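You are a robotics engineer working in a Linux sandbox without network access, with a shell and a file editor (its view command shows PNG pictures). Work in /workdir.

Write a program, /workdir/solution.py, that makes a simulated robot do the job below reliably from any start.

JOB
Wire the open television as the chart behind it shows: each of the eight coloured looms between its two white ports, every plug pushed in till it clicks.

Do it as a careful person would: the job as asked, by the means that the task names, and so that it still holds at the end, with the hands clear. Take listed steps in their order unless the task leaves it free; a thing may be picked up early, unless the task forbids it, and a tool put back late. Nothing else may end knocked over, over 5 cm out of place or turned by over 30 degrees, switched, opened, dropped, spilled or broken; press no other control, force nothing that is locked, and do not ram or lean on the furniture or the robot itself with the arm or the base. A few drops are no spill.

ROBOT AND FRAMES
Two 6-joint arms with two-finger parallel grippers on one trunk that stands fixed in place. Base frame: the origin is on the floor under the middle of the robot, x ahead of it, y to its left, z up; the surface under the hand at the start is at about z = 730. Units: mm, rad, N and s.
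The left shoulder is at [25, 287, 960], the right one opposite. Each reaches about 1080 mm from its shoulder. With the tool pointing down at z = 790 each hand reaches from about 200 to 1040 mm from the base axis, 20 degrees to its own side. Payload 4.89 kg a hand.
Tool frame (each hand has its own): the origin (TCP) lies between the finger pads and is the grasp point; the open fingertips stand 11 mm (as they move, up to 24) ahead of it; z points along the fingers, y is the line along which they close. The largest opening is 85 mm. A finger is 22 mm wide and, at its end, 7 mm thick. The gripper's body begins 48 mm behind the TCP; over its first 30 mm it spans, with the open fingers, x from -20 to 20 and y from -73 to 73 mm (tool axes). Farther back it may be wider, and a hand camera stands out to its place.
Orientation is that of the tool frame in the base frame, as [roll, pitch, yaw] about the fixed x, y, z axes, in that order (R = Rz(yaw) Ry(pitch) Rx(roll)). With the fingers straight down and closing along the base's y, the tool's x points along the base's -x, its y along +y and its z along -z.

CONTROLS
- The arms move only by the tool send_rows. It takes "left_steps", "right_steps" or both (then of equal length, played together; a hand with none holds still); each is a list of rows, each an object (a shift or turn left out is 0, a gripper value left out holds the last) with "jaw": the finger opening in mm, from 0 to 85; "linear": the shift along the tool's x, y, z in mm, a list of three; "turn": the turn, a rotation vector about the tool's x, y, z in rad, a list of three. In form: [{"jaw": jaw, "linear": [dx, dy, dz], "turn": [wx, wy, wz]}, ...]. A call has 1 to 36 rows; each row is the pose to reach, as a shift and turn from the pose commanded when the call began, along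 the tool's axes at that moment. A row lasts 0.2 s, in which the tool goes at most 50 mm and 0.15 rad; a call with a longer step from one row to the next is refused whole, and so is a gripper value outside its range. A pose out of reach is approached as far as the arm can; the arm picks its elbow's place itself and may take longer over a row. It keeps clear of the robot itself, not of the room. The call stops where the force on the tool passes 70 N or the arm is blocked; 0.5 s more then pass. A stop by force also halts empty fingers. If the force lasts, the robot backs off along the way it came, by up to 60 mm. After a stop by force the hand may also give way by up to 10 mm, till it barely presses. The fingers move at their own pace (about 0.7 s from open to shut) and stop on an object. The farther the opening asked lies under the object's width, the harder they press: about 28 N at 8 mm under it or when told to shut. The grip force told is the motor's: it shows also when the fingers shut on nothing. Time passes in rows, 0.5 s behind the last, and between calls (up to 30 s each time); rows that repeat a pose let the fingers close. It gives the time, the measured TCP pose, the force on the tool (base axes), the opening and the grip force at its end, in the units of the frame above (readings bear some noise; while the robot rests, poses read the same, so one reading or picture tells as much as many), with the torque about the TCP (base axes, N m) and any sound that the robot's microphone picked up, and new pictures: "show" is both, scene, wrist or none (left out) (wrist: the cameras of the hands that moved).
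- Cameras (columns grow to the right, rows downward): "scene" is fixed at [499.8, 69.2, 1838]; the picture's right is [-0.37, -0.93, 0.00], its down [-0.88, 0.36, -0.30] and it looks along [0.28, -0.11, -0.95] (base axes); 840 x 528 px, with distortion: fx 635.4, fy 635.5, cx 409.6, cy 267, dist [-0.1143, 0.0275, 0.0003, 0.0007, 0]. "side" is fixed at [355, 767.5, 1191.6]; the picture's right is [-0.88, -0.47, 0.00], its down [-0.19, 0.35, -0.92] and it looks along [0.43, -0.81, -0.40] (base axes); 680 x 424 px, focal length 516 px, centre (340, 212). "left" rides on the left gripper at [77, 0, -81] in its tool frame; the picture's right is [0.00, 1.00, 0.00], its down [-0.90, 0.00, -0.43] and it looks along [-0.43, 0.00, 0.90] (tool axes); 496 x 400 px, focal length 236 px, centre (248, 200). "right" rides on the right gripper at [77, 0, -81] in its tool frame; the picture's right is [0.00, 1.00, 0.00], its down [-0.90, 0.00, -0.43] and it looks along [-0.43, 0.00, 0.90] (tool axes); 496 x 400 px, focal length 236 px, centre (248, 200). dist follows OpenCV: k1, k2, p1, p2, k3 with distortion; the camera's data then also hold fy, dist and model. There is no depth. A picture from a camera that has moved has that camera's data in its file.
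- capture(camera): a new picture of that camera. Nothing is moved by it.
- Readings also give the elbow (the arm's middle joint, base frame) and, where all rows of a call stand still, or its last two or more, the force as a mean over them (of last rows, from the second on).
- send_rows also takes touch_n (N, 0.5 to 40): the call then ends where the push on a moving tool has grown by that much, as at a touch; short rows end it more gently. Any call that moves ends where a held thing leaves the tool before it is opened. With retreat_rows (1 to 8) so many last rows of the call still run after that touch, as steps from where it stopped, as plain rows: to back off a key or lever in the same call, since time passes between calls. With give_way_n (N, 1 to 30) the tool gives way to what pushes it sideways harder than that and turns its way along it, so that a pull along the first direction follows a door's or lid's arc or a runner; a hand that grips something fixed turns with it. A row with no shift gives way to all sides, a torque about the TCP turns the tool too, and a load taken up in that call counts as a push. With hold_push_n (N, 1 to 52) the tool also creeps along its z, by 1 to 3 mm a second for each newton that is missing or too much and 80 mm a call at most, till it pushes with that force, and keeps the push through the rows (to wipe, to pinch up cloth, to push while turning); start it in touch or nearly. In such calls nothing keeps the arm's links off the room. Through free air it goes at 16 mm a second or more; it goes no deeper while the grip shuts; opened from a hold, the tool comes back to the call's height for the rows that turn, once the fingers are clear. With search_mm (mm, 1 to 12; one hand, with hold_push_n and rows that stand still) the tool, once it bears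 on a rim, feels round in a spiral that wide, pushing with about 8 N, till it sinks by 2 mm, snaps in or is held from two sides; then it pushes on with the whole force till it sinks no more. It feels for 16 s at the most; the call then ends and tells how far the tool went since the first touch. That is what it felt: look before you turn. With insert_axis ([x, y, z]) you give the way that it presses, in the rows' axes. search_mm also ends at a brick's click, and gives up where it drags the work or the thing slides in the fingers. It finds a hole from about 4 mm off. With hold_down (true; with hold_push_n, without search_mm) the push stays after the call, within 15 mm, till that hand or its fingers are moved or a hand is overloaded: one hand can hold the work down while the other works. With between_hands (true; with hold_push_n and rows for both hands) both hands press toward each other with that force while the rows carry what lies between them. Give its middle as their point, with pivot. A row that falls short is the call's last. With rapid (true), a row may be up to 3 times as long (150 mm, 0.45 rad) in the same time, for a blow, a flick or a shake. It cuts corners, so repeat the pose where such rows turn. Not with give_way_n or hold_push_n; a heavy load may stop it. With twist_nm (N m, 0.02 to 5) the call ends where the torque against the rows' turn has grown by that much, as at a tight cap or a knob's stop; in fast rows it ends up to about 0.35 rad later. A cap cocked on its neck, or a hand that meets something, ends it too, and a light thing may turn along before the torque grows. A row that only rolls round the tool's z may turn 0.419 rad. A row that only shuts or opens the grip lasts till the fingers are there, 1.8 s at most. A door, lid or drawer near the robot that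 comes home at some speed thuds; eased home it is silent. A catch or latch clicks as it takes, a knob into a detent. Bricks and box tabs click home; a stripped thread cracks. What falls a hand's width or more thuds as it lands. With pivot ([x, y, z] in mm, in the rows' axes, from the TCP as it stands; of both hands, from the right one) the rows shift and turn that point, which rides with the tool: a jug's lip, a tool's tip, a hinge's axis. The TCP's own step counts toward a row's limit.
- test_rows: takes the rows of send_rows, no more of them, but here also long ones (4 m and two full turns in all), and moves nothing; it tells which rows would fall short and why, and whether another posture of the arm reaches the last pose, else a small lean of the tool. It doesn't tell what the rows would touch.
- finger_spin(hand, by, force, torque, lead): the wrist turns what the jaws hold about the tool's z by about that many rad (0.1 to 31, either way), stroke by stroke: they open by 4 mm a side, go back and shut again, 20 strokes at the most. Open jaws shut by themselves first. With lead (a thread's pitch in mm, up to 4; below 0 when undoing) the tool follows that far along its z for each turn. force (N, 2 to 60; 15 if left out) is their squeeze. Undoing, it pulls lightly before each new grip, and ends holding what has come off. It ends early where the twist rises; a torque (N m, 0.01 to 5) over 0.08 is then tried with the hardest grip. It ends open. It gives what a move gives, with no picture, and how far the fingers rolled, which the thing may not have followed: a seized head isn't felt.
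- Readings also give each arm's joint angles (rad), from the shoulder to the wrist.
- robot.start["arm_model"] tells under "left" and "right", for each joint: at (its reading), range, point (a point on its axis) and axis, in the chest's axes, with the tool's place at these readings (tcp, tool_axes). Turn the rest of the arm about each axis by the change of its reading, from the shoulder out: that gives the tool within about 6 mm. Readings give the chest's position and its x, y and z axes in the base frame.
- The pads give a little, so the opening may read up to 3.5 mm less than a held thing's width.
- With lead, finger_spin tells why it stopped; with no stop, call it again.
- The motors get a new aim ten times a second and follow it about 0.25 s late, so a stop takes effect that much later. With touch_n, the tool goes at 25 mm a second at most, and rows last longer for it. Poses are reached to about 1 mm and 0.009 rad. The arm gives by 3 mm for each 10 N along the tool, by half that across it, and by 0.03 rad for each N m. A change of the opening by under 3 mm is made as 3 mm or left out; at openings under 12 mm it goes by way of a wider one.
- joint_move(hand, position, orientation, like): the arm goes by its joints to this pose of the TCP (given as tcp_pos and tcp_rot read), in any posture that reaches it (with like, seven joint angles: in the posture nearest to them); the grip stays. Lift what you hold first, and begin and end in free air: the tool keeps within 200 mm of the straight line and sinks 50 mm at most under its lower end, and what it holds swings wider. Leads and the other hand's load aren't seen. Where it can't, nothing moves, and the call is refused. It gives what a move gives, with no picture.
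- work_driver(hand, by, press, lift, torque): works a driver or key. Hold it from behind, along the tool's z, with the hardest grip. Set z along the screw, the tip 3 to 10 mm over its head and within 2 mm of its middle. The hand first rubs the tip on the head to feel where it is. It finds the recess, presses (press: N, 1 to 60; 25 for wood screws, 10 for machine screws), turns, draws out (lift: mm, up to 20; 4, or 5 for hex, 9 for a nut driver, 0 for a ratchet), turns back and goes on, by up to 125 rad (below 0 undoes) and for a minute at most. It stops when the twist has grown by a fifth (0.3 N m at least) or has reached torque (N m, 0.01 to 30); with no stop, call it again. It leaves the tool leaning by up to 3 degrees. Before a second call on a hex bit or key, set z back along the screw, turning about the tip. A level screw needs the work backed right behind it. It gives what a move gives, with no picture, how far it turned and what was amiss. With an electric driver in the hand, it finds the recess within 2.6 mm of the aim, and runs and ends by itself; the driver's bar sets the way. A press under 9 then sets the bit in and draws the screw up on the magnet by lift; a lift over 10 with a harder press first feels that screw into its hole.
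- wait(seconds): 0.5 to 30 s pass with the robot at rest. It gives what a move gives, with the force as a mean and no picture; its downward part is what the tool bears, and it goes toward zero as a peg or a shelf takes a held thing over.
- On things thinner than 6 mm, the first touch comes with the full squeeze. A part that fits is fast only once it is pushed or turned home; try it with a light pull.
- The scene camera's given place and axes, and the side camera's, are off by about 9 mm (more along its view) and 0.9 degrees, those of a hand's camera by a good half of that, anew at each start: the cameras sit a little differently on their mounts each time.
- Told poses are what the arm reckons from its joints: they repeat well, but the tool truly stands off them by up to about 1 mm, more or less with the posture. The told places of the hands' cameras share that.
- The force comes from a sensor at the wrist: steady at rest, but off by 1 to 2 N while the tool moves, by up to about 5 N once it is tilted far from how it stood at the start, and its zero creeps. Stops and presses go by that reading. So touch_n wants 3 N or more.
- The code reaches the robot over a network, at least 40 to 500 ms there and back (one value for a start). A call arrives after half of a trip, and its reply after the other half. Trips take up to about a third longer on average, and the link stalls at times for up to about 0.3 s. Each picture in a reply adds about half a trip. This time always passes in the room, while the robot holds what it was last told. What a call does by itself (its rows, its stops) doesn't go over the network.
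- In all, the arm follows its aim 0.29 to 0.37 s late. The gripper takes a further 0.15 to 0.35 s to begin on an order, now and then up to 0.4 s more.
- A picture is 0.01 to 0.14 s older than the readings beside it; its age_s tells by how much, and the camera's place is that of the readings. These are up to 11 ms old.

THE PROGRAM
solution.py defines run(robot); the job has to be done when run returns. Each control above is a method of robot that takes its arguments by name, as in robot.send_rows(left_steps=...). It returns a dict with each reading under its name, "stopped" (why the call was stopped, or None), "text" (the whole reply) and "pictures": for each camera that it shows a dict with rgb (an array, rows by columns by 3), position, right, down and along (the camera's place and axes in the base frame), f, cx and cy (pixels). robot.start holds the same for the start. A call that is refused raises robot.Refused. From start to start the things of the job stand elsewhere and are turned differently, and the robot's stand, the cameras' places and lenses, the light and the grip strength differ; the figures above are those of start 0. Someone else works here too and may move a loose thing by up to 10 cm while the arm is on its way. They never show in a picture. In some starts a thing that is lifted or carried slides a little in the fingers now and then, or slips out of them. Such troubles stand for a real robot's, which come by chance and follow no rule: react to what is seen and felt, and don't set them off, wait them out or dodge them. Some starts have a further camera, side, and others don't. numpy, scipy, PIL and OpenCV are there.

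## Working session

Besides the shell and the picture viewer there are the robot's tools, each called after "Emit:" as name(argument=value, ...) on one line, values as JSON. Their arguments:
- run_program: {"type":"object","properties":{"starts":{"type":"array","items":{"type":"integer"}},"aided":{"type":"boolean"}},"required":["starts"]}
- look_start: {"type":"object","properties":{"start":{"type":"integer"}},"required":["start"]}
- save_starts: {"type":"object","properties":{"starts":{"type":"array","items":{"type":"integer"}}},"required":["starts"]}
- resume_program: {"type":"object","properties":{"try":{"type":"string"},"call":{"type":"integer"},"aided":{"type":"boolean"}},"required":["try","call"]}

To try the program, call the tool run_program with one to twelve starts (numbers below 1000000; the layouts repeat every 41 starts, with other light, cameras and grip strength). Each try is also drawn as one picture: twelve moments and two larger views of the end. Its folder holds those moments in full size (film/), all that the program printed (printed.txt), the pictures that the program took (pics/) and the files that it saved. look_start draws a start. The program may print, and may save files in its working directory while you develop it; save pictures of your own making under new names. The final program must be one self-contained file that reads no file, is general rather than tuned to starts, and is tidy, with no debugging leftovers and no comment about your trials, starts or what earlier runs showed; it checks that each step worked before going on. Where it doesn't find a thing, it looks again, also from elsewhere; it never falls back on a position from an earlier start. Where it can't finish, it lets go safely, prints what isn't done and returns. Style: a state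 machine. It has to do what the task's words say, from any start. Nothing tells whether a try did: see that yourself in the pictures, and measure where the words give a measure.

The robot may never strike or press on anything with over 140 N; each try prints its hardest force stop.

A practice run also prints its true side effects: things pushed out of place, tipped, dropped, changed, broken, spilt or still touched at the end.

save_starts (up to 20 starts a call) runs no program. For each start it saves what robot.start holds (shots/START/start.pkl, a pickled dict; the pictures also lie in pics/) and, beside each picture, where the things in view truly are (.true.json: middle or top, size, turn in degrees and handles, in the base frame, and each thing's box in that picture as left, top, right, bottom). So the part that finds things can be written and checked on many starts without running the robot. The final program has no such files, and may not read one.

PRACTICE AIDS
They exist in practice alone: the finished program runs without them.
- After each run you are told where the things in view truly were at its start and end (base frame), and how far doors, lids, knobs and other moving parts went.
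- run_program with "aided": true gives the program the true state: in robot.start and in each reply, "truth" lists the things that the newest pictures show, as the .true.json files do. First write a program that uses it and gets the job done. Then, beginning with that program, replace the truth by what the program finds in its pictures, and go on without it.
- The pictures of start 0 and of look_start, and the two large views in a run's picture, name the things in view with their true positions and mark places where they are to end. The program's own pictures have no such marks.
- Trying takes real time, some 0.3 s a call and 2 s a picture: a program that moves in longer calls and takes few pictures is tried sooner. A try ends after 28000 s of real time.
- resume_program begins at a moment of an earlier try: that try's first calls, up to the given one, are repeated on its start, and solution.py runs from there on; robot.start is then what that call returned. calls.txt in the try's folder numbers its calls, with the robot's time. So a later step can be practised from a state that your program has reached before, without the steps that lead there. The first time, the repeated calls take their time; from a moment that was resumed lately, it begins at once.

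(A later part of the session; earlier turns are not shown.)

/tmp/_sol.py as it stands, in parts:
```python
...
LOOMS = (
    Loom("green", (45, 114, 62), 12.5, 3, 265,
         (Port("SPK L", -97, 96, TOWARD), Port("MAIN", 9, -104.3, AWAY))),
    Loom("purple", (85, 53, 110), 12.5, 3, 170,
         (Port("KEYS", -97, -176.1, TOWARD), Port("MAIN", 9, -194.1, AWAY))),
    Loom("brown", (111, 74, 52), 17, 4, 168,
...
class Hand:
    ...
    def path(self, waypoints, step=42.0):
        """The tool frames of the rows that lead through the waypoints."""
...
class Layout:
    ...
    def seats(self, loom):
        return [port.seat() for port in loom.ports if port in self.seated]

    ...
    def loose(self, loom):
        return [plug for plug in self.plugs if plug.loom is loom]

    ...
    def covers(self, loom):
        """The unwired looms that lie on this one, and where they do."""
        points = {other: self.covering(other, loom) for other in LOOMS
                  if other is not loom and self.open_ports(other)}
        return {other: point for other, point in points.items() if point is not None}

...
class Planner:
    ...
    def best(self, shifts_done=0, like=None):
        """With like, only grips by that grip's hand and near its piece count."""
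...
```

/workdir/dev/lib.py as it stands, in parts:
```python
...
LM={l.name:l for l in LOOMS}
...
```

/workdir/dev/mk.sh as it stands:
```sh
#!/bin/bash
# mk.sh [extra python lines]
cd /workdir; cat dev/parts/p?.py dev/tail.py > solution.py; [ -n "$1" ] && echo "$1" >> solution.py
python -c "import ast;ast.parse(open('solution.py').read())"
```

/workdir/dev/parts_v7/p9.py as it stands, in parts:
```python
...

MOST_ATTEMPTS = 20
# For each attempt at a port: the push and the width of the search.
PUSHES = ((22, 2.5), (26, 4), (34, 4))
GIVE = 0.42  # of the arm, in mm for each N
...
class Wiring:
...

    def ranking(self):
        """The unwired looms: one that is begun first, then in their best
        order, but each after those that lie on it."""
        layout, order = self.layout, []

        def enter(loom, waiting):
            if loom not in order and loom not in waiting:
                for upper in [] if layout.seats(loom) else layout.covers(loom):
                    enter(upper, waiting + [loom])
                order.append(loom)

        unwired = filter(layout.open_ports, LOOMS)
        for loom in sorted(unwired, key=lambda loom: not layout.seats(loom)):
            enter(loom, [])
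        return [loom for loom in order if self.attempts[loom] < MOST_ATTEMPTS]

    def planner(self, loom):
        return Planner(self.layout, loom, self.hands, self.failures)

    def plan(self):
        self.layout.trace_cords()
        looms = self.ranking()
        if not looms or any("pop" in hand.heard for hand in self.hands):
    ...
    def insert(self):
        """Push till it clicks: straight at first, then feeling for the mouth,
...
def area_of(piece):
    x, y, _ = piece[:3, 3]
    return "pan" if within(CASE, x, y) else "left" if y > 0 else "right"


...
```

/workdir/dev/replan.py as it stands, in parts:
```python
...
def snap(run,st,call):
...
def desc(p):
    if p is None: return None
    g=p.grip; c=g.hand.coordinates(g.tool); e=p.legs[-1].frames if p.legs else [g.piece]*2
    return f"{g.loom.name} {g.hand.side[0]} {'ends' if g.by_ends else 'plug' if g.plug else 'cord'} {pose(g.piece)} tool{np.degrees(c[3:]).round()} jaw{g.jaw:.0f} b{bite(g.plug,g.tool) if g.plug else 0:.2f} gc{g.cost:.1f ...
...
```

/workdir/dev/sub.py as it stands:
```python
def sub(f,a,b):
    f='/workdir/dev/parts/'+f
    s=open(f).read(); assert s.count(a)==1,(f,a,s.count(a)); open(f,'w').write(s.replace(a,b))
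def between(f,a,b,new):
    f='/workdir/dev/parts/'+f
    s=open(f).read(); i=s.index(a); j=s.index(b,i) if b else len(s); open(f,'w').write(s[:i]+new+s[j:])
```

```bash
cd /workdir/dev; cat > /tmp/ed2.py <<'EOF'
import sys; sys.path.insert(0,'/workdir/dev')
from sub import *
between('p9.py','    def ranking(self):','    def planner(self, loom):','''    def ranking(self):
        """The unwired looms, each after those that lie on it.  First come
        those that are begun or lie on the pan, lest they be buried; then one
        with a port so far away that it needs an empty pan."""
        layout, order = self.layout, []

        def patience(loom):
            on_pan = any(area_of(plug.frame) == "pan" for plug in layout.loose(loom))
            hardness = max(map(self.planner(loom).hardness, loom.ports))
            return not layout.seats(loom), not on_pan, hardness < HARD_PORT

        def enter(loom, waiting):
            if loom not in order and loom not in waiting:
                for upper in [] if layout.seats(loom) else layout.covers(loom):
                    enter(upper, waiting + [loom])
                order.append(loom)

        for loom in sorted(filter(layout.open_ports, LOOMS), key=patience):
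            enter(loom, [])
        return [loom for loom in order if self.attempts[loom] < MOST_ATTEMPTS]

''')
sub('p9.py','''MOST_ATTEMPTS = 20
''','''MOST_ATTEMPTS = 20
HARD_PORT = 0.7
''')
EOF
python /tmp/ed2.py; cat > first.py <<'EOF'
from replan import *
for run,st in ((18,53),(30,93),(30,105),(18,30),(30,89),(30,91),(30,96),(30,97),(18,26),(18,72),(30,164)):
    d=f'/workdir/runs/{run:03d}_start{st}'
    w=snap(run,st,int(sorted(glob.glob(d+'/s*_PLAN.pk'))[0].split('/s')[-1][:4]))
    t=time.time(); R=w.ranking(); t=time.time()-t
    print(st,' '.join(l.name[:2] for l in R),'%.2fs'%t,'|',desc(w.planner(LM['red']).best(0)))
w=snap(30,91,60); print([l.name for l in w.ranking()],desc(w.planner(LM['red']).best(1)))
EOF
python first.py | sed -e 's/  */ /g'; cat lib.py | head -20
```

```text
53 re br pi gr pu ye or bl 0.16s | red l plug [167.3 316.4 735. ][20. -0. 0.] tool[21. 10. -6.] jaw35 b0.37 gc1.1 -> [-60. 90. 90.] lay90 c4.3
93 re gr pu br ye pi or bl 0.14s | red l plug [ 37. 262.3 735. ][-157. -0. 0.] tool[-157. 0. 6.] jaw35 b0.54 gc0.3 -> [-60. 30. 90.] lay90 c3.4
105 re pi gr pu br ye or bl 0.14s | red r plug [-45.8 266.5 735. ][171. -0. 0.] tool[171. 0. 0.] jaw35 b0.70 gc0.0 -> MAIN lay-34 c2.2
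30 re gr pu br ye pi or bl 0.14s | red l plug [-71.7 258. 735. ][177. -0. 0.] tool[-3. -0. -6.] jaw30 b0.54 gc0.9 -> [-60. 30. 90.] lay90 c4.0
89 re gr pu br ye pi or bl 0.15s | red l plug [-67.6 274.7 735. ][-180. -0. 0.] tool[ 0. -0. -0.] jaw35 b0.70 gc0.0 -> [-60. 30. 90.] lay90 c3.1
91 re gr pu br ye pi or bl 0.15s | red l plug [-89.4 297.1 735. ][-175. -0. 0.] tool[-175. 0. 0.] jaw35 b0.70 gc0.0 -> [-60. 30. 90.] lay90 c3.1
96 re pi br gr pu or ye bl 0.14s | red l plug [-31.3 300.1 735. ][161. -0. 0.] tool[-19. -0. 0.] jaw35 b0.70 gc0.0 -> [-60. 30. 90.] lay90 c3.1
97 re pi gr pu br ye or bl 0.14s | red l ends [ 24. 239.9 735. ][-175. 0. 0.] tool[-85. -0. 0.] jaw34 b0.00 gc1.9 -> [ 7. 270. -175.] lay-175 c7.0
26 re pi gr pu br ye or bl 0.15s | red l plug [ 83.7 260.3 735. ][ 3. -0. -0.] tool[ 3. 0. -6.] jaw35 b0.54 gc0.6 -> [-60. 30. 90.] lay90 c3.6
72 re pi gr pu br ye or bl 0.16s | red l plug [142.6 281.9 735. ][-55. -0. -0.] tool[-55. 10. 0.] jaw35 b0.52 gc0.2 -> [-60. 30. 90.] lay90 c3.3
164 gr pu br ye pi re or bl 0.17s | red l plug [-140.7 308.2 735. ][166. -0. 0.] tool[-14. 10. -0.] jaw35 b0.62 gc0.2 -> POWER lay30 c0.5
['red', 'green', 'purple', 'brown', 'yellow', 'pink', 'orange', 'blue'] red r plug [ -56.4 -155.7 765. ][-87. -0. -0.] tool[ 93. -41. 0.] jaw35 b0.34 gc2.3 -> POWER lay30 c2.6
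import glob,sys,time
from u import *
src=''.join(open(f).read() for f in sorted(glob.glob('/workdir/dev/parts/p*.py')))
open('/tmp/_sol.py','w').write(src)
exec(compile(src,'/tmp/_sol.py','exec'))
np.set_printoptions(suppress=True,precision=3,linewidth=170)
class Fake:
    def __init__(s,n): s.start=load(n)
def oldview(hand,run,n):
    c=pk(run,n); r=c['rot']
    return View(hand,np.float32(c['rgb']),(c['f'],c['cx'],c['cy']),frame(c['tcp'],r[2],r[1],r[0]),c['jaw'])
def canvas(view,k=2,gamma=0.8): return np.ascontiguousarray(np.uint8(up(np.float32(np.clip(view.rgb/255,0,1)**gamma*255),k).clip(0,255)))
def line(im,a,b,k,col): cv2.line(im,tuple(np.int32(((np.array(a)+.5)*k-.5)*8)),tuple(np.int32(((np.array(b)+.5)*k-.5)*8)),col,1,cv2.LINE_AA,3)
def wire(im,view,C,k,col=(255,255,0)):
    P=view.project(C)
    if (apply(inv(view.camera),C)[:,2]<10).any(): return
    for i in range(8):
        for b in (1,2,4):
            if not i&b: line(im,P[i],P[i|b],k,col)
def dots(im,P,k,col,r=1):
```

```bash
cd /workdir/dev; cp -r parts parts_v8; ./mk.sh "STOP = lambda w, state: _N['t']>2400"
```

```text
(no output)
```

Emit:
run_program(starts=[130,132,134,135,137,138,146,149,153,154,161,160], aided=true)

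```text
start 130: the program ran to its end; ended at 1199 s after 433 calls; force stops 0; side effects: none; picture: runs/031_start130/film.png
truly, at the start (base frame, mm): red loom middle [860.0, 160.0, 732.0]; red plug middle [766.0, 160.0, 735.0], turned 90.0 degrees; red plug middle [954.0, 160.0, 735.0], turned -90.0 degrees; orange loom middle [853.0, -488.0, 732.0]; orange plug middle [763.0, -459.0, 735.0], turned 74.0 degrees; orange plug middle [944.0, -511.0, 735.0], turned -106.0 degrees; pink loom middle [965.0, 187.0, 732.0]; pink plug middle [871.0, 177.0, 735.0], turned 96.0 degrees; pink plug middle [1058.0, 196.0, 735.0], turned -84.0 degrees; brown loom middle [852.0, 337.0, 732.0]; brown plug middle [774.0, 304.0, 735.0], turned 113.0 degrees; brown plug middle [930.0, 370.0, 735.0], turned -67.0 degrees; blue loom middle [866.0, -389.0, 732.0]; blue plug middle [777.0, -418.0, 735.0], turned 108.0 degrees; blue plug middle [956.0, -360.0, 735.0], turned -72.0 degrees; green loom middle [825.0, 257.0, 732.0]
truly, at the end (base frame, mm): red loom middle [955.0, -104.0, 766.0]; red plug middle [941.0, -184.0, 773.0], turned 180.0 degrees; red plug middle [941.0, -36.0, 774.0], turned 0.0 degrees; orange loom middle [900.0, -110.0, 766.0]; orange plug middle [899.0, -36.0, 773.0], turned 0.0 degrees; orange plug middle [903.0, -184.0, 774.0], turned -180.0 degrees; pink loom middle [824.0, -81.0, 767.0]; pink plug middle [743.0, -75.0, 774.0], turned 90.0 degrees; pink plug middle [859.0, -36.0, 774.0], turned 1.0 degrees; brown loom middle [795.0, 73.0, 767.0]; brown plug middle [743.0, 72.0, 773.0], turned 90.0 degrees; brown plug middle [837.0, 35.0, 774.0], turned -91.0 degrees; blue loom middle [817.0, -135.0, 767.0]; blue plug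 middle [865.0, -184.0, 774.0], turned 180.0 degrees; blue plug middle [743.0, -152.0, 773.0], turned 90.0 degrees; green loom middle [787.0, -120.0, 766.0]
seated 16 sim 1199s real 1461s cpu 76s 49:shift(red) 368:INSERT>ALIGN(orange)

start 132: the program ran to its end; ended at 1140 s after 452 calls; force stops 0; side effects: none; picture: runs/031_start132/film.png
truly, at the start (base frame, mm): red loom middle [838.0, 196.0, 734.0]; red plug middle [745.0, 183.0, 735.0], turned 95.0 degrees; red plug middle [932.0, 209.0, 735.0], turned -83.0 degrees; orange loom middle [869.0, -482.0, 732.0]; orange plug middle [775.0, -491.0, 735.0], turned 95.0 degrees; orange plug middle [962.0, -473.0, 735.0], turned -85.0 degrees; pink loom middle [904.0, 255.0, 732.0]; pink plug middle [812.0, 276.0, 735.0], turned 78.0 degrees; pink plug middle [995.0, 235.0, 735.0], turned -102.0 degrees; brown loom middle [842.0, 310.0, 732.0]; brown plug middle [757.0, 306.0, 735.0], turned 93.0 degrees; brown plug middle [926.0, 314.0, 735.0], turned -87.0 degrees; blue loom middle [765.0, -412.0, 732.0]; blue plug middle [672.0, -427.0, 735.0], turned 99.0 degrees; blue plug middle [858.0, -398.0, 735.0], turned -81.0 degrees; green loom middle [910.0, 184.0, 732.0]
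truly, at the end (base frame, mm): red loom middle [955.0, -104.0, 766.0]; red plug middle [941.0, -36.0, 774.0], turned 1.0 degrees; red plug middle [941.0, -184.0, 773.0], turned 180.0 degrees; orange loom middle [914.0, -104.0, 766.0]; orange plug middle [903.0, -184.0, 773.0], turned 180.0 degrees; orange plug middle [899.0, -36.0, 773.0], turned 0.0 degrees; pink loom middle [825.0, -81.0, 767.0]; pink plug middle [743.0, -75.0, 773.0], turned 89.0 degrees; pink plug middle [859.0, -36.0, 773.0], turned 1.0 degrees; brown loom middle [795.0, 73.0, 767.0]; brown plug middle [743.0, 72.0, 773.0], turned 90.0 degrees; brown plug middle [837.0, 35.0, 773.0], turned -90.0 degrees; blue loom middle [817.0, -135.0, 767.0]; blue plug middle [865.0, -184.0, 773.0], turned 180.0 degrees; blue plug middle [743.0, -152.0, 773.0], turned 90.0 degrees; green loom middle [790.0, -118.0, 766.0]
seated 16 sim 1140s real 1447s cpu 73s 50:shift(red) 167:INSERT>ALIGN(purple) 254:shift(yellow)

start 134: the program ran to its end; ended at 1210 s after 470 calls; force stops 0; side effects: none; picture: runs/031_start134/film.png
truly, at the start (base frame, mm): red loom middle [958.0, 136.0, 732.0]; red plug middle [871.0, 98.0, 735.0], turned 113.0 degrees; red plug middle [1044.0, 172.0, 735.0], turned -67.0 degrees; orange loom middle [824.0, -549.0, 732.0]; orange plug middle [732.0, -528.0, 735.0], turned 77.0 degrees; orange plug middle [915.0, -570.0, 735.0], turned -103.0 degrees; pink loom middle [808.0, 225.0, 732.0]; pink plug middle [716.0, 205.0, 735.0], turned 102.0 degrees; pink plug middle [900.0, 245.0, 735.0], turned -78.0 degrees; brown loom middle [966.0, 301.0, 732.0]; brown plug middle [884.0, 323.0, 735.0], turned 75.0 degrees; brown plug middle [1047.0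, 278.0, 735.0], turned -105.0 degrees; blue loom middle [907.0, -455.0, 732.0]; blue plug middle [813.0, -466.0, 735.0], turned 97.0 degrees; blue plug middle [1000.0, -444.0, 735.0], turned -83.0 degrees; green loom middle [824.0, 152.0, 732.0]
truly, at the end (base frame, mm): red loom middle [954.0, -154.0, 766.0]; red plug middle [941.0, -234.0, 773.0], turned 180.0 degrees; red plug middle [941.0, -86.0, 773.0], turned 0.0 degrees; orange loom middle [914.0, -153.0, 767.0]; orange plug middle [899.0, -86.0, 774.0], turned 0.0 degrees; orange plug middle [903.0, -234.0, 774.0], turned 180.0 degrees; pink loom middle [825.0, -131.0, 766.0]; pink plug middle [859.0, -86.0, 773.0], turned 0.0 degrees; pink plug middle [743.0, -125.0, 773.0], turned 89.0 degrees; brown loom middle [776.0, 16.0, 768.0]; brown plug middle [837.0, -15.0, 773.0], turned -91.0 degrees; brown plug middle [743.0, 22.0, 773.0], turned 90.0 degrees; blue loom middle [817.0, -185.0, 767.0]; blue plug middle [865.0, -234.0, 774.0], turned 180.0 degrees; blue plug middle [743.0, -202.0, 773.0], turned 90.0 degrees; green loom middle [791.0, -168.0, 766.0]
seated 16 sim 1210s real 1586s cpu 113s 50:shift(red) 167:INSERT>ALIGN(purple) 249:INSPECT>PLAN(yellow) 259:shift(yellow) 287:INSERT>ALIGN(yellow) 406:INSERT>ALIGN(orange)

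start 135: the program ran to its end; ended at 1061 s after 420 calls; force stops 0; side effects: none; picture: runs/031_start135/film.png
truly, at the start (base frame, mm): red loom middle [913.0, 119.0, 732.0]; red plug middle [825.0, 86.0, 735.0], turned 110.0 degrees; red plug middle [1001.0, 152.0, 735.0], turned -70.0 degrees; orange loom middle [835.0, -571.0, 732.0]; orange plug middle [742.0, -555.0, 735.0], turned 81.0 degrees; orange plug middle [928.0, -586.0, 735.0], turned -99.0 degrees; pink loom middle [800.0, 164.0, 733.0]; pink plug middle [709.0, 139.0, 735.0], turned 105.0 degrees; pink plug middle [891.0, 189.0, 735.0], turned -75.0 degrees; brown loom middle [911.0, 239.0, 733.0]; brown plug middle [839.0, 196.0, 738.0], turned 121.0 degrees; brown plug middle [982.0, 284.0, 735.0], turned -57.0 degrees; blue loom middle [887.0, -452.0, 732.0]; blue plug middle [796.0, -430.0, 735.0], turned 77.0 degrees; blue plug middle [979.0, -473.0, 735.0], turned -103.0 degrees; green loom middle [833.0, 200.0, 732.0]
truly, at the end (base frame, mm): red loom middle [955.0, -155.0, 766.0]; red plug middle [941.0, -86.0, 774.0], turned 0.0 degrees; red plug middle [941.0, -234.0, 774.0], turned -180.0 degrees; orange loom middle [914.0, -154.0, 767.0]; orange plug middle [903.0, -234.0, 774.0], turned 180.0 degrees; orange plug middle [899.0, -86.0, 773.0], turned 0.0 degrees; pink loom middle [824.0, -133.0, 766.0]; pink plug middle [859.0, -86.0, 774.0], turned 0.0 degrees; pink plug middle [743.0, -125.0, 773.0], turned 89.0 degrees; brown loom middle [791.0, 8.0, 769.0]; brown plug middle [837.0, -15.0, 774.0], turned -90.0 degrees; brown plug middle [743.0, 22.0, 773.0], turned 90.0 degrees; blue loom middle [817.0, -185.0, 768.0]; blue plug middle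 [743.0, -202.0, 774.0], turned 90.0 degrees; blue plug middle [865.0, -234.0, 773.0], turned 180.0 degrees; green loom middle [791.0, -168.0, 768.0]
seated 16 sim 1061s real 1357s cpu 77s 49:shift(red)

start 137: the program ran to its end; ended at 1067 s after 438 calls; force stops 0; side effects: none; picture: runs/031_start137/film.png
truly, at the start (base frame, mm): red loom middle [892.0, 155.0, 732.0]; red plug middle [803.0, 185.0, 735.0], turned 71.0 degrees; red plug middle [981.0, 124.0, 735.0], turned -109.0 degrees; orange loom middle [792.0, -450.0, 736.0]; orange plug middle [701.0, -423.0, 735.0], turned 73.0 degrees; orange plug middle [882.0, -477.0, 735.0], turned -107.0 degrees; pink loom middle [745.0, 284.0, 734.0]; pink plug middle [684.0, 351.0, 735.0], turned 53.0 degrees; pink plug middle [776.0, 196.0, 735.0], turned -175.0 degrees; brown loom middle [760.0, 271.0, 733.0]; brown plug middle [684.0, 233.0, 735.0], turned 116.0 degrees; brown plug middle [835.0, 308.0, 735.0], turned -64.0 degrees; blue loom middle [799.0, -398.0, 732.0]; blue plug middle [708.0, -373.0, 735.0], turned 75.0 degrees; blue plug middle [889.0, -423.0, 735.0], turned -105.0 degrees; green loom middle [843.0, 257.0, 733.0]
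truly, at the end (base frame, mm): red loom middle [955.0, -104.0, 767.0]; red plug middle [941.0, -184.0, 773.0], turned 180.0 degrees; red plug middle [941.0, -36.0, 774.0], turned 1.0 degrees; orange loom middle [917.0, -103.0, 767.0]; orange plug middle [899.0, -36.0, 773.0], turned 0.0 degrees; orange plug middle [903.0, -184.0, 773.0], turned 179.0 degrees; pink loom middle [824.0, -83.0, 766.0]; pink plug middle [743.0, -75.0, 773.0], turned 89.0 degrees; pink plug middle [859.0, -36.0, 774.0], turned 0.0 degrees; brown loom middle [789.0, 55.0, 769.0]; brown plug middle [743.0, 72.0, 773.0], turned 90.0 degrees; brown plug middle [837.0, 35.0, 774.0], turned -90.0 degrees; blue loom middle [817.0, -135.0, 767.0]; blue plug middle [743.0, -152.0, 773.0], turned 90.0 degrees; blue plug middle [865.0, -184.0, 774.0], turned 180.0 degrees; green loom middle [790.0, -118.0, 767.0]
seated 16 sim 1066s real 1397s cpu 78s 49:shift(red) 271:shift(brown)

start 138: the program ran to its end; ended at 1356 s after 524 calls; force stops 0; side effects: none; picture: runs/031_start138/film.png
truly, at the start (base frame, mm): red loom middle [952.0, 135.0, 732.0]; red plug middle [858.0, 125.0, 735.0], turned 96.0 degrees; red plug middle [1045.0, 145.0, 735.0], turned -84.0 degrees; orange loom middle [774.0, -532.0, 732.0]; orange plug middle [683.0, -555.0, 735.0], turned 105.0 degrees; orange plug middle [865.0, -507.0, 735.0], turned -75.0 degrees; pink loom middle [830.0, 215.0, 733.0]; pink plug middle [740.0, 190.0, 737.0], turned 105.0 degrees; pink plug middle [921.0, 242.0, 735.0], turned -74.0 degrees; brown loom middle [795.0, 366.0, 732.0]; brown plug middle [729.0, 314.0, 735.0], turned 128.0 degrees; brown plug middle [862.0, 417.0, 735.0], turned -52.0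 degrees; blue loom middle [945.0, -378.0, 732.0]; blue plug middle [852.0, -393.0, 735.0], turned 99.0 degrees; blue plug middle [1038.0, -363.0, 735.0], turned -81.0 degrees; green loom middle [806.0, 184.0, 732.0]
truly, at the end (base frame, mm): red loom middle [955.0, -104.0, 766.0]; red plug middle [941.0, -184.0, 774.0], turned 180.0 degrees; red plug middle [941.0, -36.0, 773.0], turned 0.0 degrees; orange loom middle [914.0, -104.0, 767.0]; orange plug middle [899.0, -36.0, 774.0], turned 0.0 degrees; orange plug middle [903.0, -184.0, 774.0], turned 180.0 degrees; pink loom middle [825.0, -81.0, 767.0]; pink plug middle [859.0, -36.0, 773.0], turned 0.0 degrees; pink plug middle [743.0, -75.0, 773.0], turned 90.0 degrees; brown loom middle [793.0, 73.0, 767.0]; brown plug middle [837.0, 35.0, 773.0], turned -91.0 degrees; brown plug middle [743.0, 72.0, 774.0], turned 90.0 degrees; blue loom middle [817.0, -135.0, 767.0]; blue plug middle [865.0, -184.0, 773.0], turned 180.0 degrees; blue plug middle [743.0, -152.0, 774.0], turned 90.0 degrees; green loom middle [786.0, -120.0, 766.0]
seated 16 sim 1356s real 1709s cpu 102s 47:GRASP>SURVEY(red) 64:shift(red) 87:shift(red) 118:INSERT>ALIGN(red) 126:INSERT>ALIGN(red) 133:INSERT>PUT_DOWN(red) 151:shift(red)

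start 146: the program ran to its end; ended at 1084 s after 453 calls; force stops 0; side effects: none; picture: runs/031_start146/film.png
truly, at the start (base frame, mm): red loom middle [882.0, 88.0, 732.0]; red plug middle [789.0, 101.0, 735.0], turned 82.0 degrees; red plug middle [975.0, 75.0, 735.0], turned -98.0 degrees; orange loom middle [805.0, -496.0, 732.0]; orange plug middle [713.0, -518.0, 735.0], turned 103.0 degrees; orange plug middle [896.0, -474.0, 735.0], turned -77.0 degrees; pink loom middle [934.0, 202.0, 734.0]; pink plug middle [845.0, 231.0, 735.0], turned 73.0 degrees; pink plug middle [1023.0, 172.0, 735.0], turned -108.0 degrees; brown loom middle [963.0, 294.0, 732.0]; brown plug middle [880.0, 308.0, 735.0], turned 81.0 degrees; brown plug middle [1046.0, 280.0, 735.0], turned -99.0 degrees; blue loom middle [797.0, -412.0, 732.0]; blue plug middle [702.0, -413.0, 735.0], turned 91.0 degrees; blue plug middle [891.0, -411.0, 735.0], turned -89.0 degrees; green loom middle [930.0, 199.0, 732.0]
truly, at the end (base frame, mm): red loom middle [956.0, -154.0, 767.0]; red plug middle [941.0, -234.0, 774.0], turned 180.0 degrees; red plug middle [941.0, -86.0, 774.0], turned 0.0 degrees; orange loom middle [914.0, -154.0, 767.0]; orange plug middle [903.0, -234.0, 774.0], turned 180.0 degrees; orange plug middle [899.0, -86.0, 773.0], turned 0.0 degrees; pink loom middle [821.0, -123.0, 767.0]; pink plug middle [743.0, -125.0, 773.0], turned 90.0 degrees; pink plug middle [859.0, -86.0, 774.0], turned 1.0 degrees; brown loom middle [772.0, 4.0, 768.0]; brown plug middle [837.0, -15.0, 773.0], turned -90.0 degrees; brown plug middle [743.0, 22.0, 774.0], turned 90.0 degrees; blue loom middle [817.0, -185.0, 767.0]; blue plug middle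 [743.0, -202.0, 773.0], turned 90.0 degrees; blue plug middle [865.0, -234.0, 774.0], turned 180.0 degrees; green loom middle [790.0, -168.0, 767.0]
seated 16 sim 1084s real 1430s cpu 78s 244:INSERT>ALIGN(brown) 288:shift(yellow) 390:shift(blue)

start 149: the program ran to its end; ended at 1077 s after 451 calls; force stops 0; side effects: none; picture: runs/031_start149/film.png
truly, at the start (base frame, mm): red loom middle [824.0, 192.0, 732.0]; red plug middle [730.0, 188.0, 735.0], turned 92.0 degrees; red plug middle [918.0, 196.0, 735.0], turned -88.0 degrees; orange loom middle [801.0, -427.0, 732.0]; orange plug middle [715.0, -390.0, 735.0], turned 67.0 degrees; orange plug middle [888.0, -463.0, 735.0], turned -113.0 degrees; pink loom middle [949.0, 313.0, 733.0]; pink plug middle [855.0, 313.0, 737.0], turned 90.0 degrees; pink plug middle [1043.0, 315.0, 735.0], turned -88.0 degrees; brown loom middle [926.0, 375.0, 732.0]; brown plug middle [844.0, 396.0, 735.0], turned 76.0 degrees; brown plug middle [1008.0, 355.0, 735.0], turned -104.0 degrees; blue loom middle [968.0, -355.0, 732.0]; blue plug middle [874.0, -357.0, 735.0], turned 91.0 degrees; blue plug middle [1062.0, -353.0, 735.0], turned -89.0 degrees; green loom middle [854.0, 308.0, 732.0]
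truly, at the end (base frame, mm): red loom middle [955.0, -55.0, 766.0]; red plug middle [941.0, 14.0, 773.0], turned 0.0 degrees; red plug middle [941.0, -134.0, 774.0], turned -180.0 degrees; orange loom middle [914.0, -54.0, 767.0]; orange plug middle [899.0, 14.0, 774.0], turned 0.0 degrees; orange plug middle [903.0, -134.0, 773.0], turned 180.0 degrees; pink loom middle [824.0, -33.0, 766.0]; pink plug middle [859.0, 14.0, 773.0], turned 0.0 degrees; pink plug middle [743.0, -25.0, 773.0], turned 90.0 degrees; brown loom middle [789.0, 104.0, 768.0]; brown plug middle [743.0, 122.0, 773.0], turned 91.0 degrees; brown plug middle [837.0, 85.0, 773.0], turned -89.0 degrees; blue loom middle [817.0, -85.0, 767.0]; blue plug middle [865.0, -134.0, 773.0], turned 180.0 degrees; blue plug middle [743.0, -102.0, 773.0], turned 90.0 degrees; green loom middle [791.0, -68.0, 767.0]
seated 16 sim 1077s real 1407s cpu 64s 49:shift(red) 272:shift(brown) 319:INSERT>ALIGN(yellow)

start 153: the program ran to its end; ended at 1092 s after 428 calls; force stops 0; side effects: none; picture: runs/031_start153/film.png
truly, at the start (base frame, mm): red loom middle [856.0, 139.0, 732.0]; red plug middle [762.0, 144.0, 735.0], turned 87.0 degrees; red plug middle [950.0, 135.0, 735.0], turned -93.0 degrees; orange loom middle [916.0, -499.0, 732.0]; orange plug middle [826.0, -529.0, 735.0], turned 109.0 degrees; orange plug middle [1005.0, -469.0, 735.0], turned -71.0 degrees; pink loom middle [763.0, 188.0, 732.0]; pink plug middle [669.0, 186.0, 735.0], turned 91.0 degrees; pink plug middle [857.0, 190.0, 735.0], turned -89.0 degrees; brown loom middle [824.0, 374.0, 732.0]; brown plug middle [739.0, 370.0, 735.0], turned 93.0 degrees; brown plug middle [908.0, 378.0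, 735.0], turned -87.0 degrees; blue loom middle [902.0, -407.0, 732.0]; blue plug middle [810.0, -386.0, 735.0], turned 77.0 degrees; blue plug middle [994.0, -428.0, 735.0], turned -103.0 degrees; green loom middle [880.0, 235.0, 732.0]
truly, at the end (base frame, mm): red loom middle [956.0, -104.0, 767.0]; red plug middle [941.0, -184.0, 774.0], turned 180.0 degrees; red plug middle [941.0, -36.0, 774.0], turned 1.0 degrees; orange loom middle [915.0, -104.0, 767.0]; orange plug middle [903.0, -184.0, 774.0], turned 180.0 degrees; orange plug middle [899.0, -36.0, 773.0], turned 0.0 degrees; pink loom middle [824.0, -81.0, 767.0]; pink plug middle [743.0, -75.0, 773.0], turned 90.0 degrees; pink plug middle [859.0, -36.0, 773.0], turned 0.0 degrees; brown loom middle [795.0, 73.0, 767.0]; brown plug middle [743.0, 72.0, 773.0], turned 90.0 degrees; brown plug middle [837.0, 35.0, 773.0], turned -90.0 degrees; blue loom middle [817.0, -135.0, 767.0]; blue plug middle [743.0, -152.0, 773.0], turned 90.0 degrees; blue plug middle [865.0, -184.0, 774.0], turned 180.0 degrees; green loom middle [789.0, -119.0, 766.0]
seated 16 sim 1092s real 1421s cpu 78s 49:shift(red)

start 154: the program ran to its end; ended at 1875 s after 757 calls; force stops 0; side effects: none; picture: runs/031_start154/film.png
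truly, at the start (base frame, mm): red loom middle [904.0, 300.0, 733.0]; red plug middle [866.0, 387.0, 735.0], turned 19.0 degrees; red plug middle [952.0, 219.0, 735.0], turned -147.0 degrees; orange loom middle [913.0, -422.0, 732.0]; orange plug middle [820.0, -414.0, 735.0], turned 85.0 degrees; orange plug middle [1007.0, -430.0, 735.0], turned -95.0 degrees; pink loom middle [810.0, 227.0, 734.0]; pink plug middle [733.0, 282.0, 735.0], turned 52.0 degrees; pink plug middle [889.0, 176.0, 735.0], turned -121.0 degrees; brown loom middle [840.0, 335.0, 732.0]; brown plug middle [765.0, 297.0, 735.0], turned 117.0 degrees; brown plug middle [916.0, 374.0, 735.0], turned -63.0 degrees; blue loom middle [949.0, -343.0, 732.0]; blue plug middle [862.0, -307.0, 735.0], turned 71.0 degrees; blue plug middle [1033.0, -385.0, 735.0], turned -120.0 degrees; green loom middle [794.0, 238.0, 732.0]
truly, at the end (base frame, mm): red loom middle [947.0, -53.0, 772.0]; red plug middle [941.0, 14.0, 773.0], turned 1.0 degrees; red plug middle [941.0, -134.0, 774.0], turned 180.0 degrees; orange loom middle [914.0, -54.0, 766.0]; orange plug middle [903.0, -134.0, 773.0], turned 180.0 degrees; orange plug middle [899.0, 14.0, 774.0], turned 0.0 degrees; pink loom middle [824.0, -33.0, 766.0]; pink plug middle [743.0, -25.0, 773.0], turned 89.0 degrees; pink plug middle [859.0, 14.0, 773.0], turned 0.0 degrees; brown loom middle [789.0, 104.0, 768.0]; brown plug middle [837.0, 85.0, 774.0], turned -90.0 degrees; brown plug middle [743.0, 122.0, 773.0], turned 90.0 degrees; blue loom middle [824.0, -99.0, 774.0]; blue plug middle [743.0, -102.0, 773.0], turned 90.0 degrees; blue plug middle [865.0, -134.0, 774.0], turned -180.0 degrees; green loom middle [790.0, -69.0, 768.0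]
seated 16 sim 1875s real 2296s cpu 187s 46:shift(pink) 101:INSERT>ALIGN(pink) 170:shift(red) 299:shift(brown) 432:INSERT>ALIGN(blue) 476:VERIFY>SURVEY(blue) 487:CARRY>PUT_DOWN(blue) 503:CARRY>PUT_DOWN(red) 518:GRASP>INSERT(red) 524:INSERT>ALIGN(red) 525:ALIGN>PUT_DOWN(red) 543:VERIFY>SURVEY(red) 549:INSPECT>PLAN(red) 560:CARRY>PUT_DOWN(red) 575:CARRY>PUT_DOWN(blue) 591:CARRY>PUT_DOWN(red) 601:INSPECT>SURVEY(red) 611:GRASP>SURVEY(red) 621:GRASP>SURVEY(red) 632:shift(red) 655:INSERT>ALIGN(red) 673:CARRY>PUT_DOWN(blue) 690:CARRY>PUT_DOWN(blue) 706:CARRY>PUT_DOWN(blue) 724:VERIFY>SURVEY(blue)

start 161: the program ran to its end; ended at 1405 s after 499 calls; force stops 0; side effects: none; picture: runs/031_start161/film.png
truly, at the start (base frame, mm): red loom middle [780.0, 184.0, 732.0]; red plug middle [686.0, 181.0, 735.0], turned 91.0 degrees; red plug middle [874.0, 186.0, 735.0], turned -89.0 degrees; orange loom middle [877.0, -493.0, 732.0]; orange plug middle [792.0, -451.0, 735.0], turned 64.0 degrees; orange plug middle [962.0, -533.0, 735.0], turned -116.0 degrees; pink loom middle [791.0, 354.0, 732.0]; pink plug middle [710.0, 305.0, 735.0], turned 121.0 degrees; pink plug middle [872.0, 402.0, 735.0], turned -59.0 degrees; brown loom middle [904.0, 402.0, 734.0]; brown plug middle [821.0, 381.0, 735.0], turned 109.0 degrees; brown plug middle [981.0, 436.0, 735.0], turned -71.0 degrees; blue loom middle [857.0, -341.0, 732.0]; blue plug middle [763.0, -330.0, 735.0], turned 83.0 degrees; blue plug middle [950.0, -352.0, 735.0], turned -97.0 degrees; green loom middle [906.0, 241.0, 732.0]
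truly, at the end (base frame, mm): red loom middle [957.0, -54.0, 767.0]; red plug middle [941.0, -134.0, 774.0], turned 180.0 degrees; red plug middle [941.0, 14.0, 773.0], turned 0.0 degrees; orange loom middle [914.0, -54.0, 767.0]; orange plug middle [903.0, -134.0, 773.0], turned -180.0 degrees; orange plug middle [899.0, 14.0, 774.0], turned 0.0 degrees; pink loom middle [825.0, -31.0, 767.0]; pink plug middle [859.0, 14.0, 773.0], turned 1.0 degrees; pink plug middle [743.0, -25.0, 773.0], turned 89.0 degrees; brown loom middle [779.0, 103.0, 769.0]; brown plug middle [743.0, 122.0, 773.0], turned 90.0 degrees; brown plug middle [837.0, 85.0, 773.0], turned -90.0 degrees; blue loom middle [817.0, -85.0, 767.0]; blue plug middle [743.0, -102.0, 773.0], turned 90.0 degrees; blue plug middle [865.0, -134.0, 773.0], turned 180.0 degrees; green loom middle [788.0, -69.0, 766.0]
seated 16 sim 1405s real 1631s cpu 84s 46:shift(red) 95:shift(red) 111:shift(red) 127:shift(red) 208:shift(purple)

start 160: the program ran to its end; ended at 1012 s after 416 calls; force stops 0; side effects: none; picture: runs/031_start160/film.png
truly, at the start (base frame, mm): red loom middle [721.0, 186.0, 732.0]; red plug middle [628.0, 171.0, 735.0], turned 99.0 degrees; red plug middle [814.0, 200.0, 735.0], turned -81.0 degrees; orange loom middle [821.0, -490.0, 732.0]; orange plug middle [743.0, -437.0, 735.0], turned 56.0 degrees; orange plug middle [900.0, -542.0, 735.0], turned -124.0 degrees; pink loom middle [917.0, 345.0, 732.0]; pink plug middle [823.0, 346.0, 735.0], turned 89.0 degrees; pink plug middle [1011.0, 344.0, 735.0], turned -91.0 degrees; brown loom middle [786.0, 390.0, 732.0]; brown plug middle [713.0, 348.0, 735.0], turned 120.0 degrees; brown plug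 middle [859.0, 433.0, 735.0], turned -60.0 degrees; blue loom middle [763.0, -322.0, 732.0]; blue plug middle [669.0, -320.0, 735.0], turned 88.0 degrees; blue plug middle [857.0, -325.0, 735.0], turned -92.0 degrees; green loom middle [829.0, 256.0, 732.0]
truly, at the end (base frame, mm): red loom middle [904.0, -54.0, 766.0]; red plug middle [891.0, -134.0, 773.0], turned 180.0 degrees; red plug middle [891.0, 14.0, 773.0], turned 0.0 degrees; orange loom middle [863.0, -54.0, 766.0]; orange plug middle [853.0, -134.0, 774.0], turned 180.0 degrees; orange plug middle [849.0, 14.0, 773.0], turned 0.0 degrees; pink loom middle [774.0, -31.0, 767.0]; pink plug middle [693.0, -25.0, 773.0], turned 90.0 degrees; pink plug middle [809.0, 14.0, 773.0], turned 0.0 degrees; brown loom middle [745.0, 123.0, 767.0]; brown plug middle [693.0, 122.0, 774.0], turned 90.0 degrees; brown plug middle [787.0, 85.0, 773.0], turned -90.0 degrees; blue loom middle [768.0, -85.0, 766.0]; blue plug middle [693.0, -102.0, 773.0], turned 90.0 degrees; blue plug middle [815.0, -134.0, 774.0], turned 178.0 degrees; green loom middle [739.0, -68.0, 766.0]
seated 16 sim 1012s real 1313s cpu 61s 115:shift(purple)
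```

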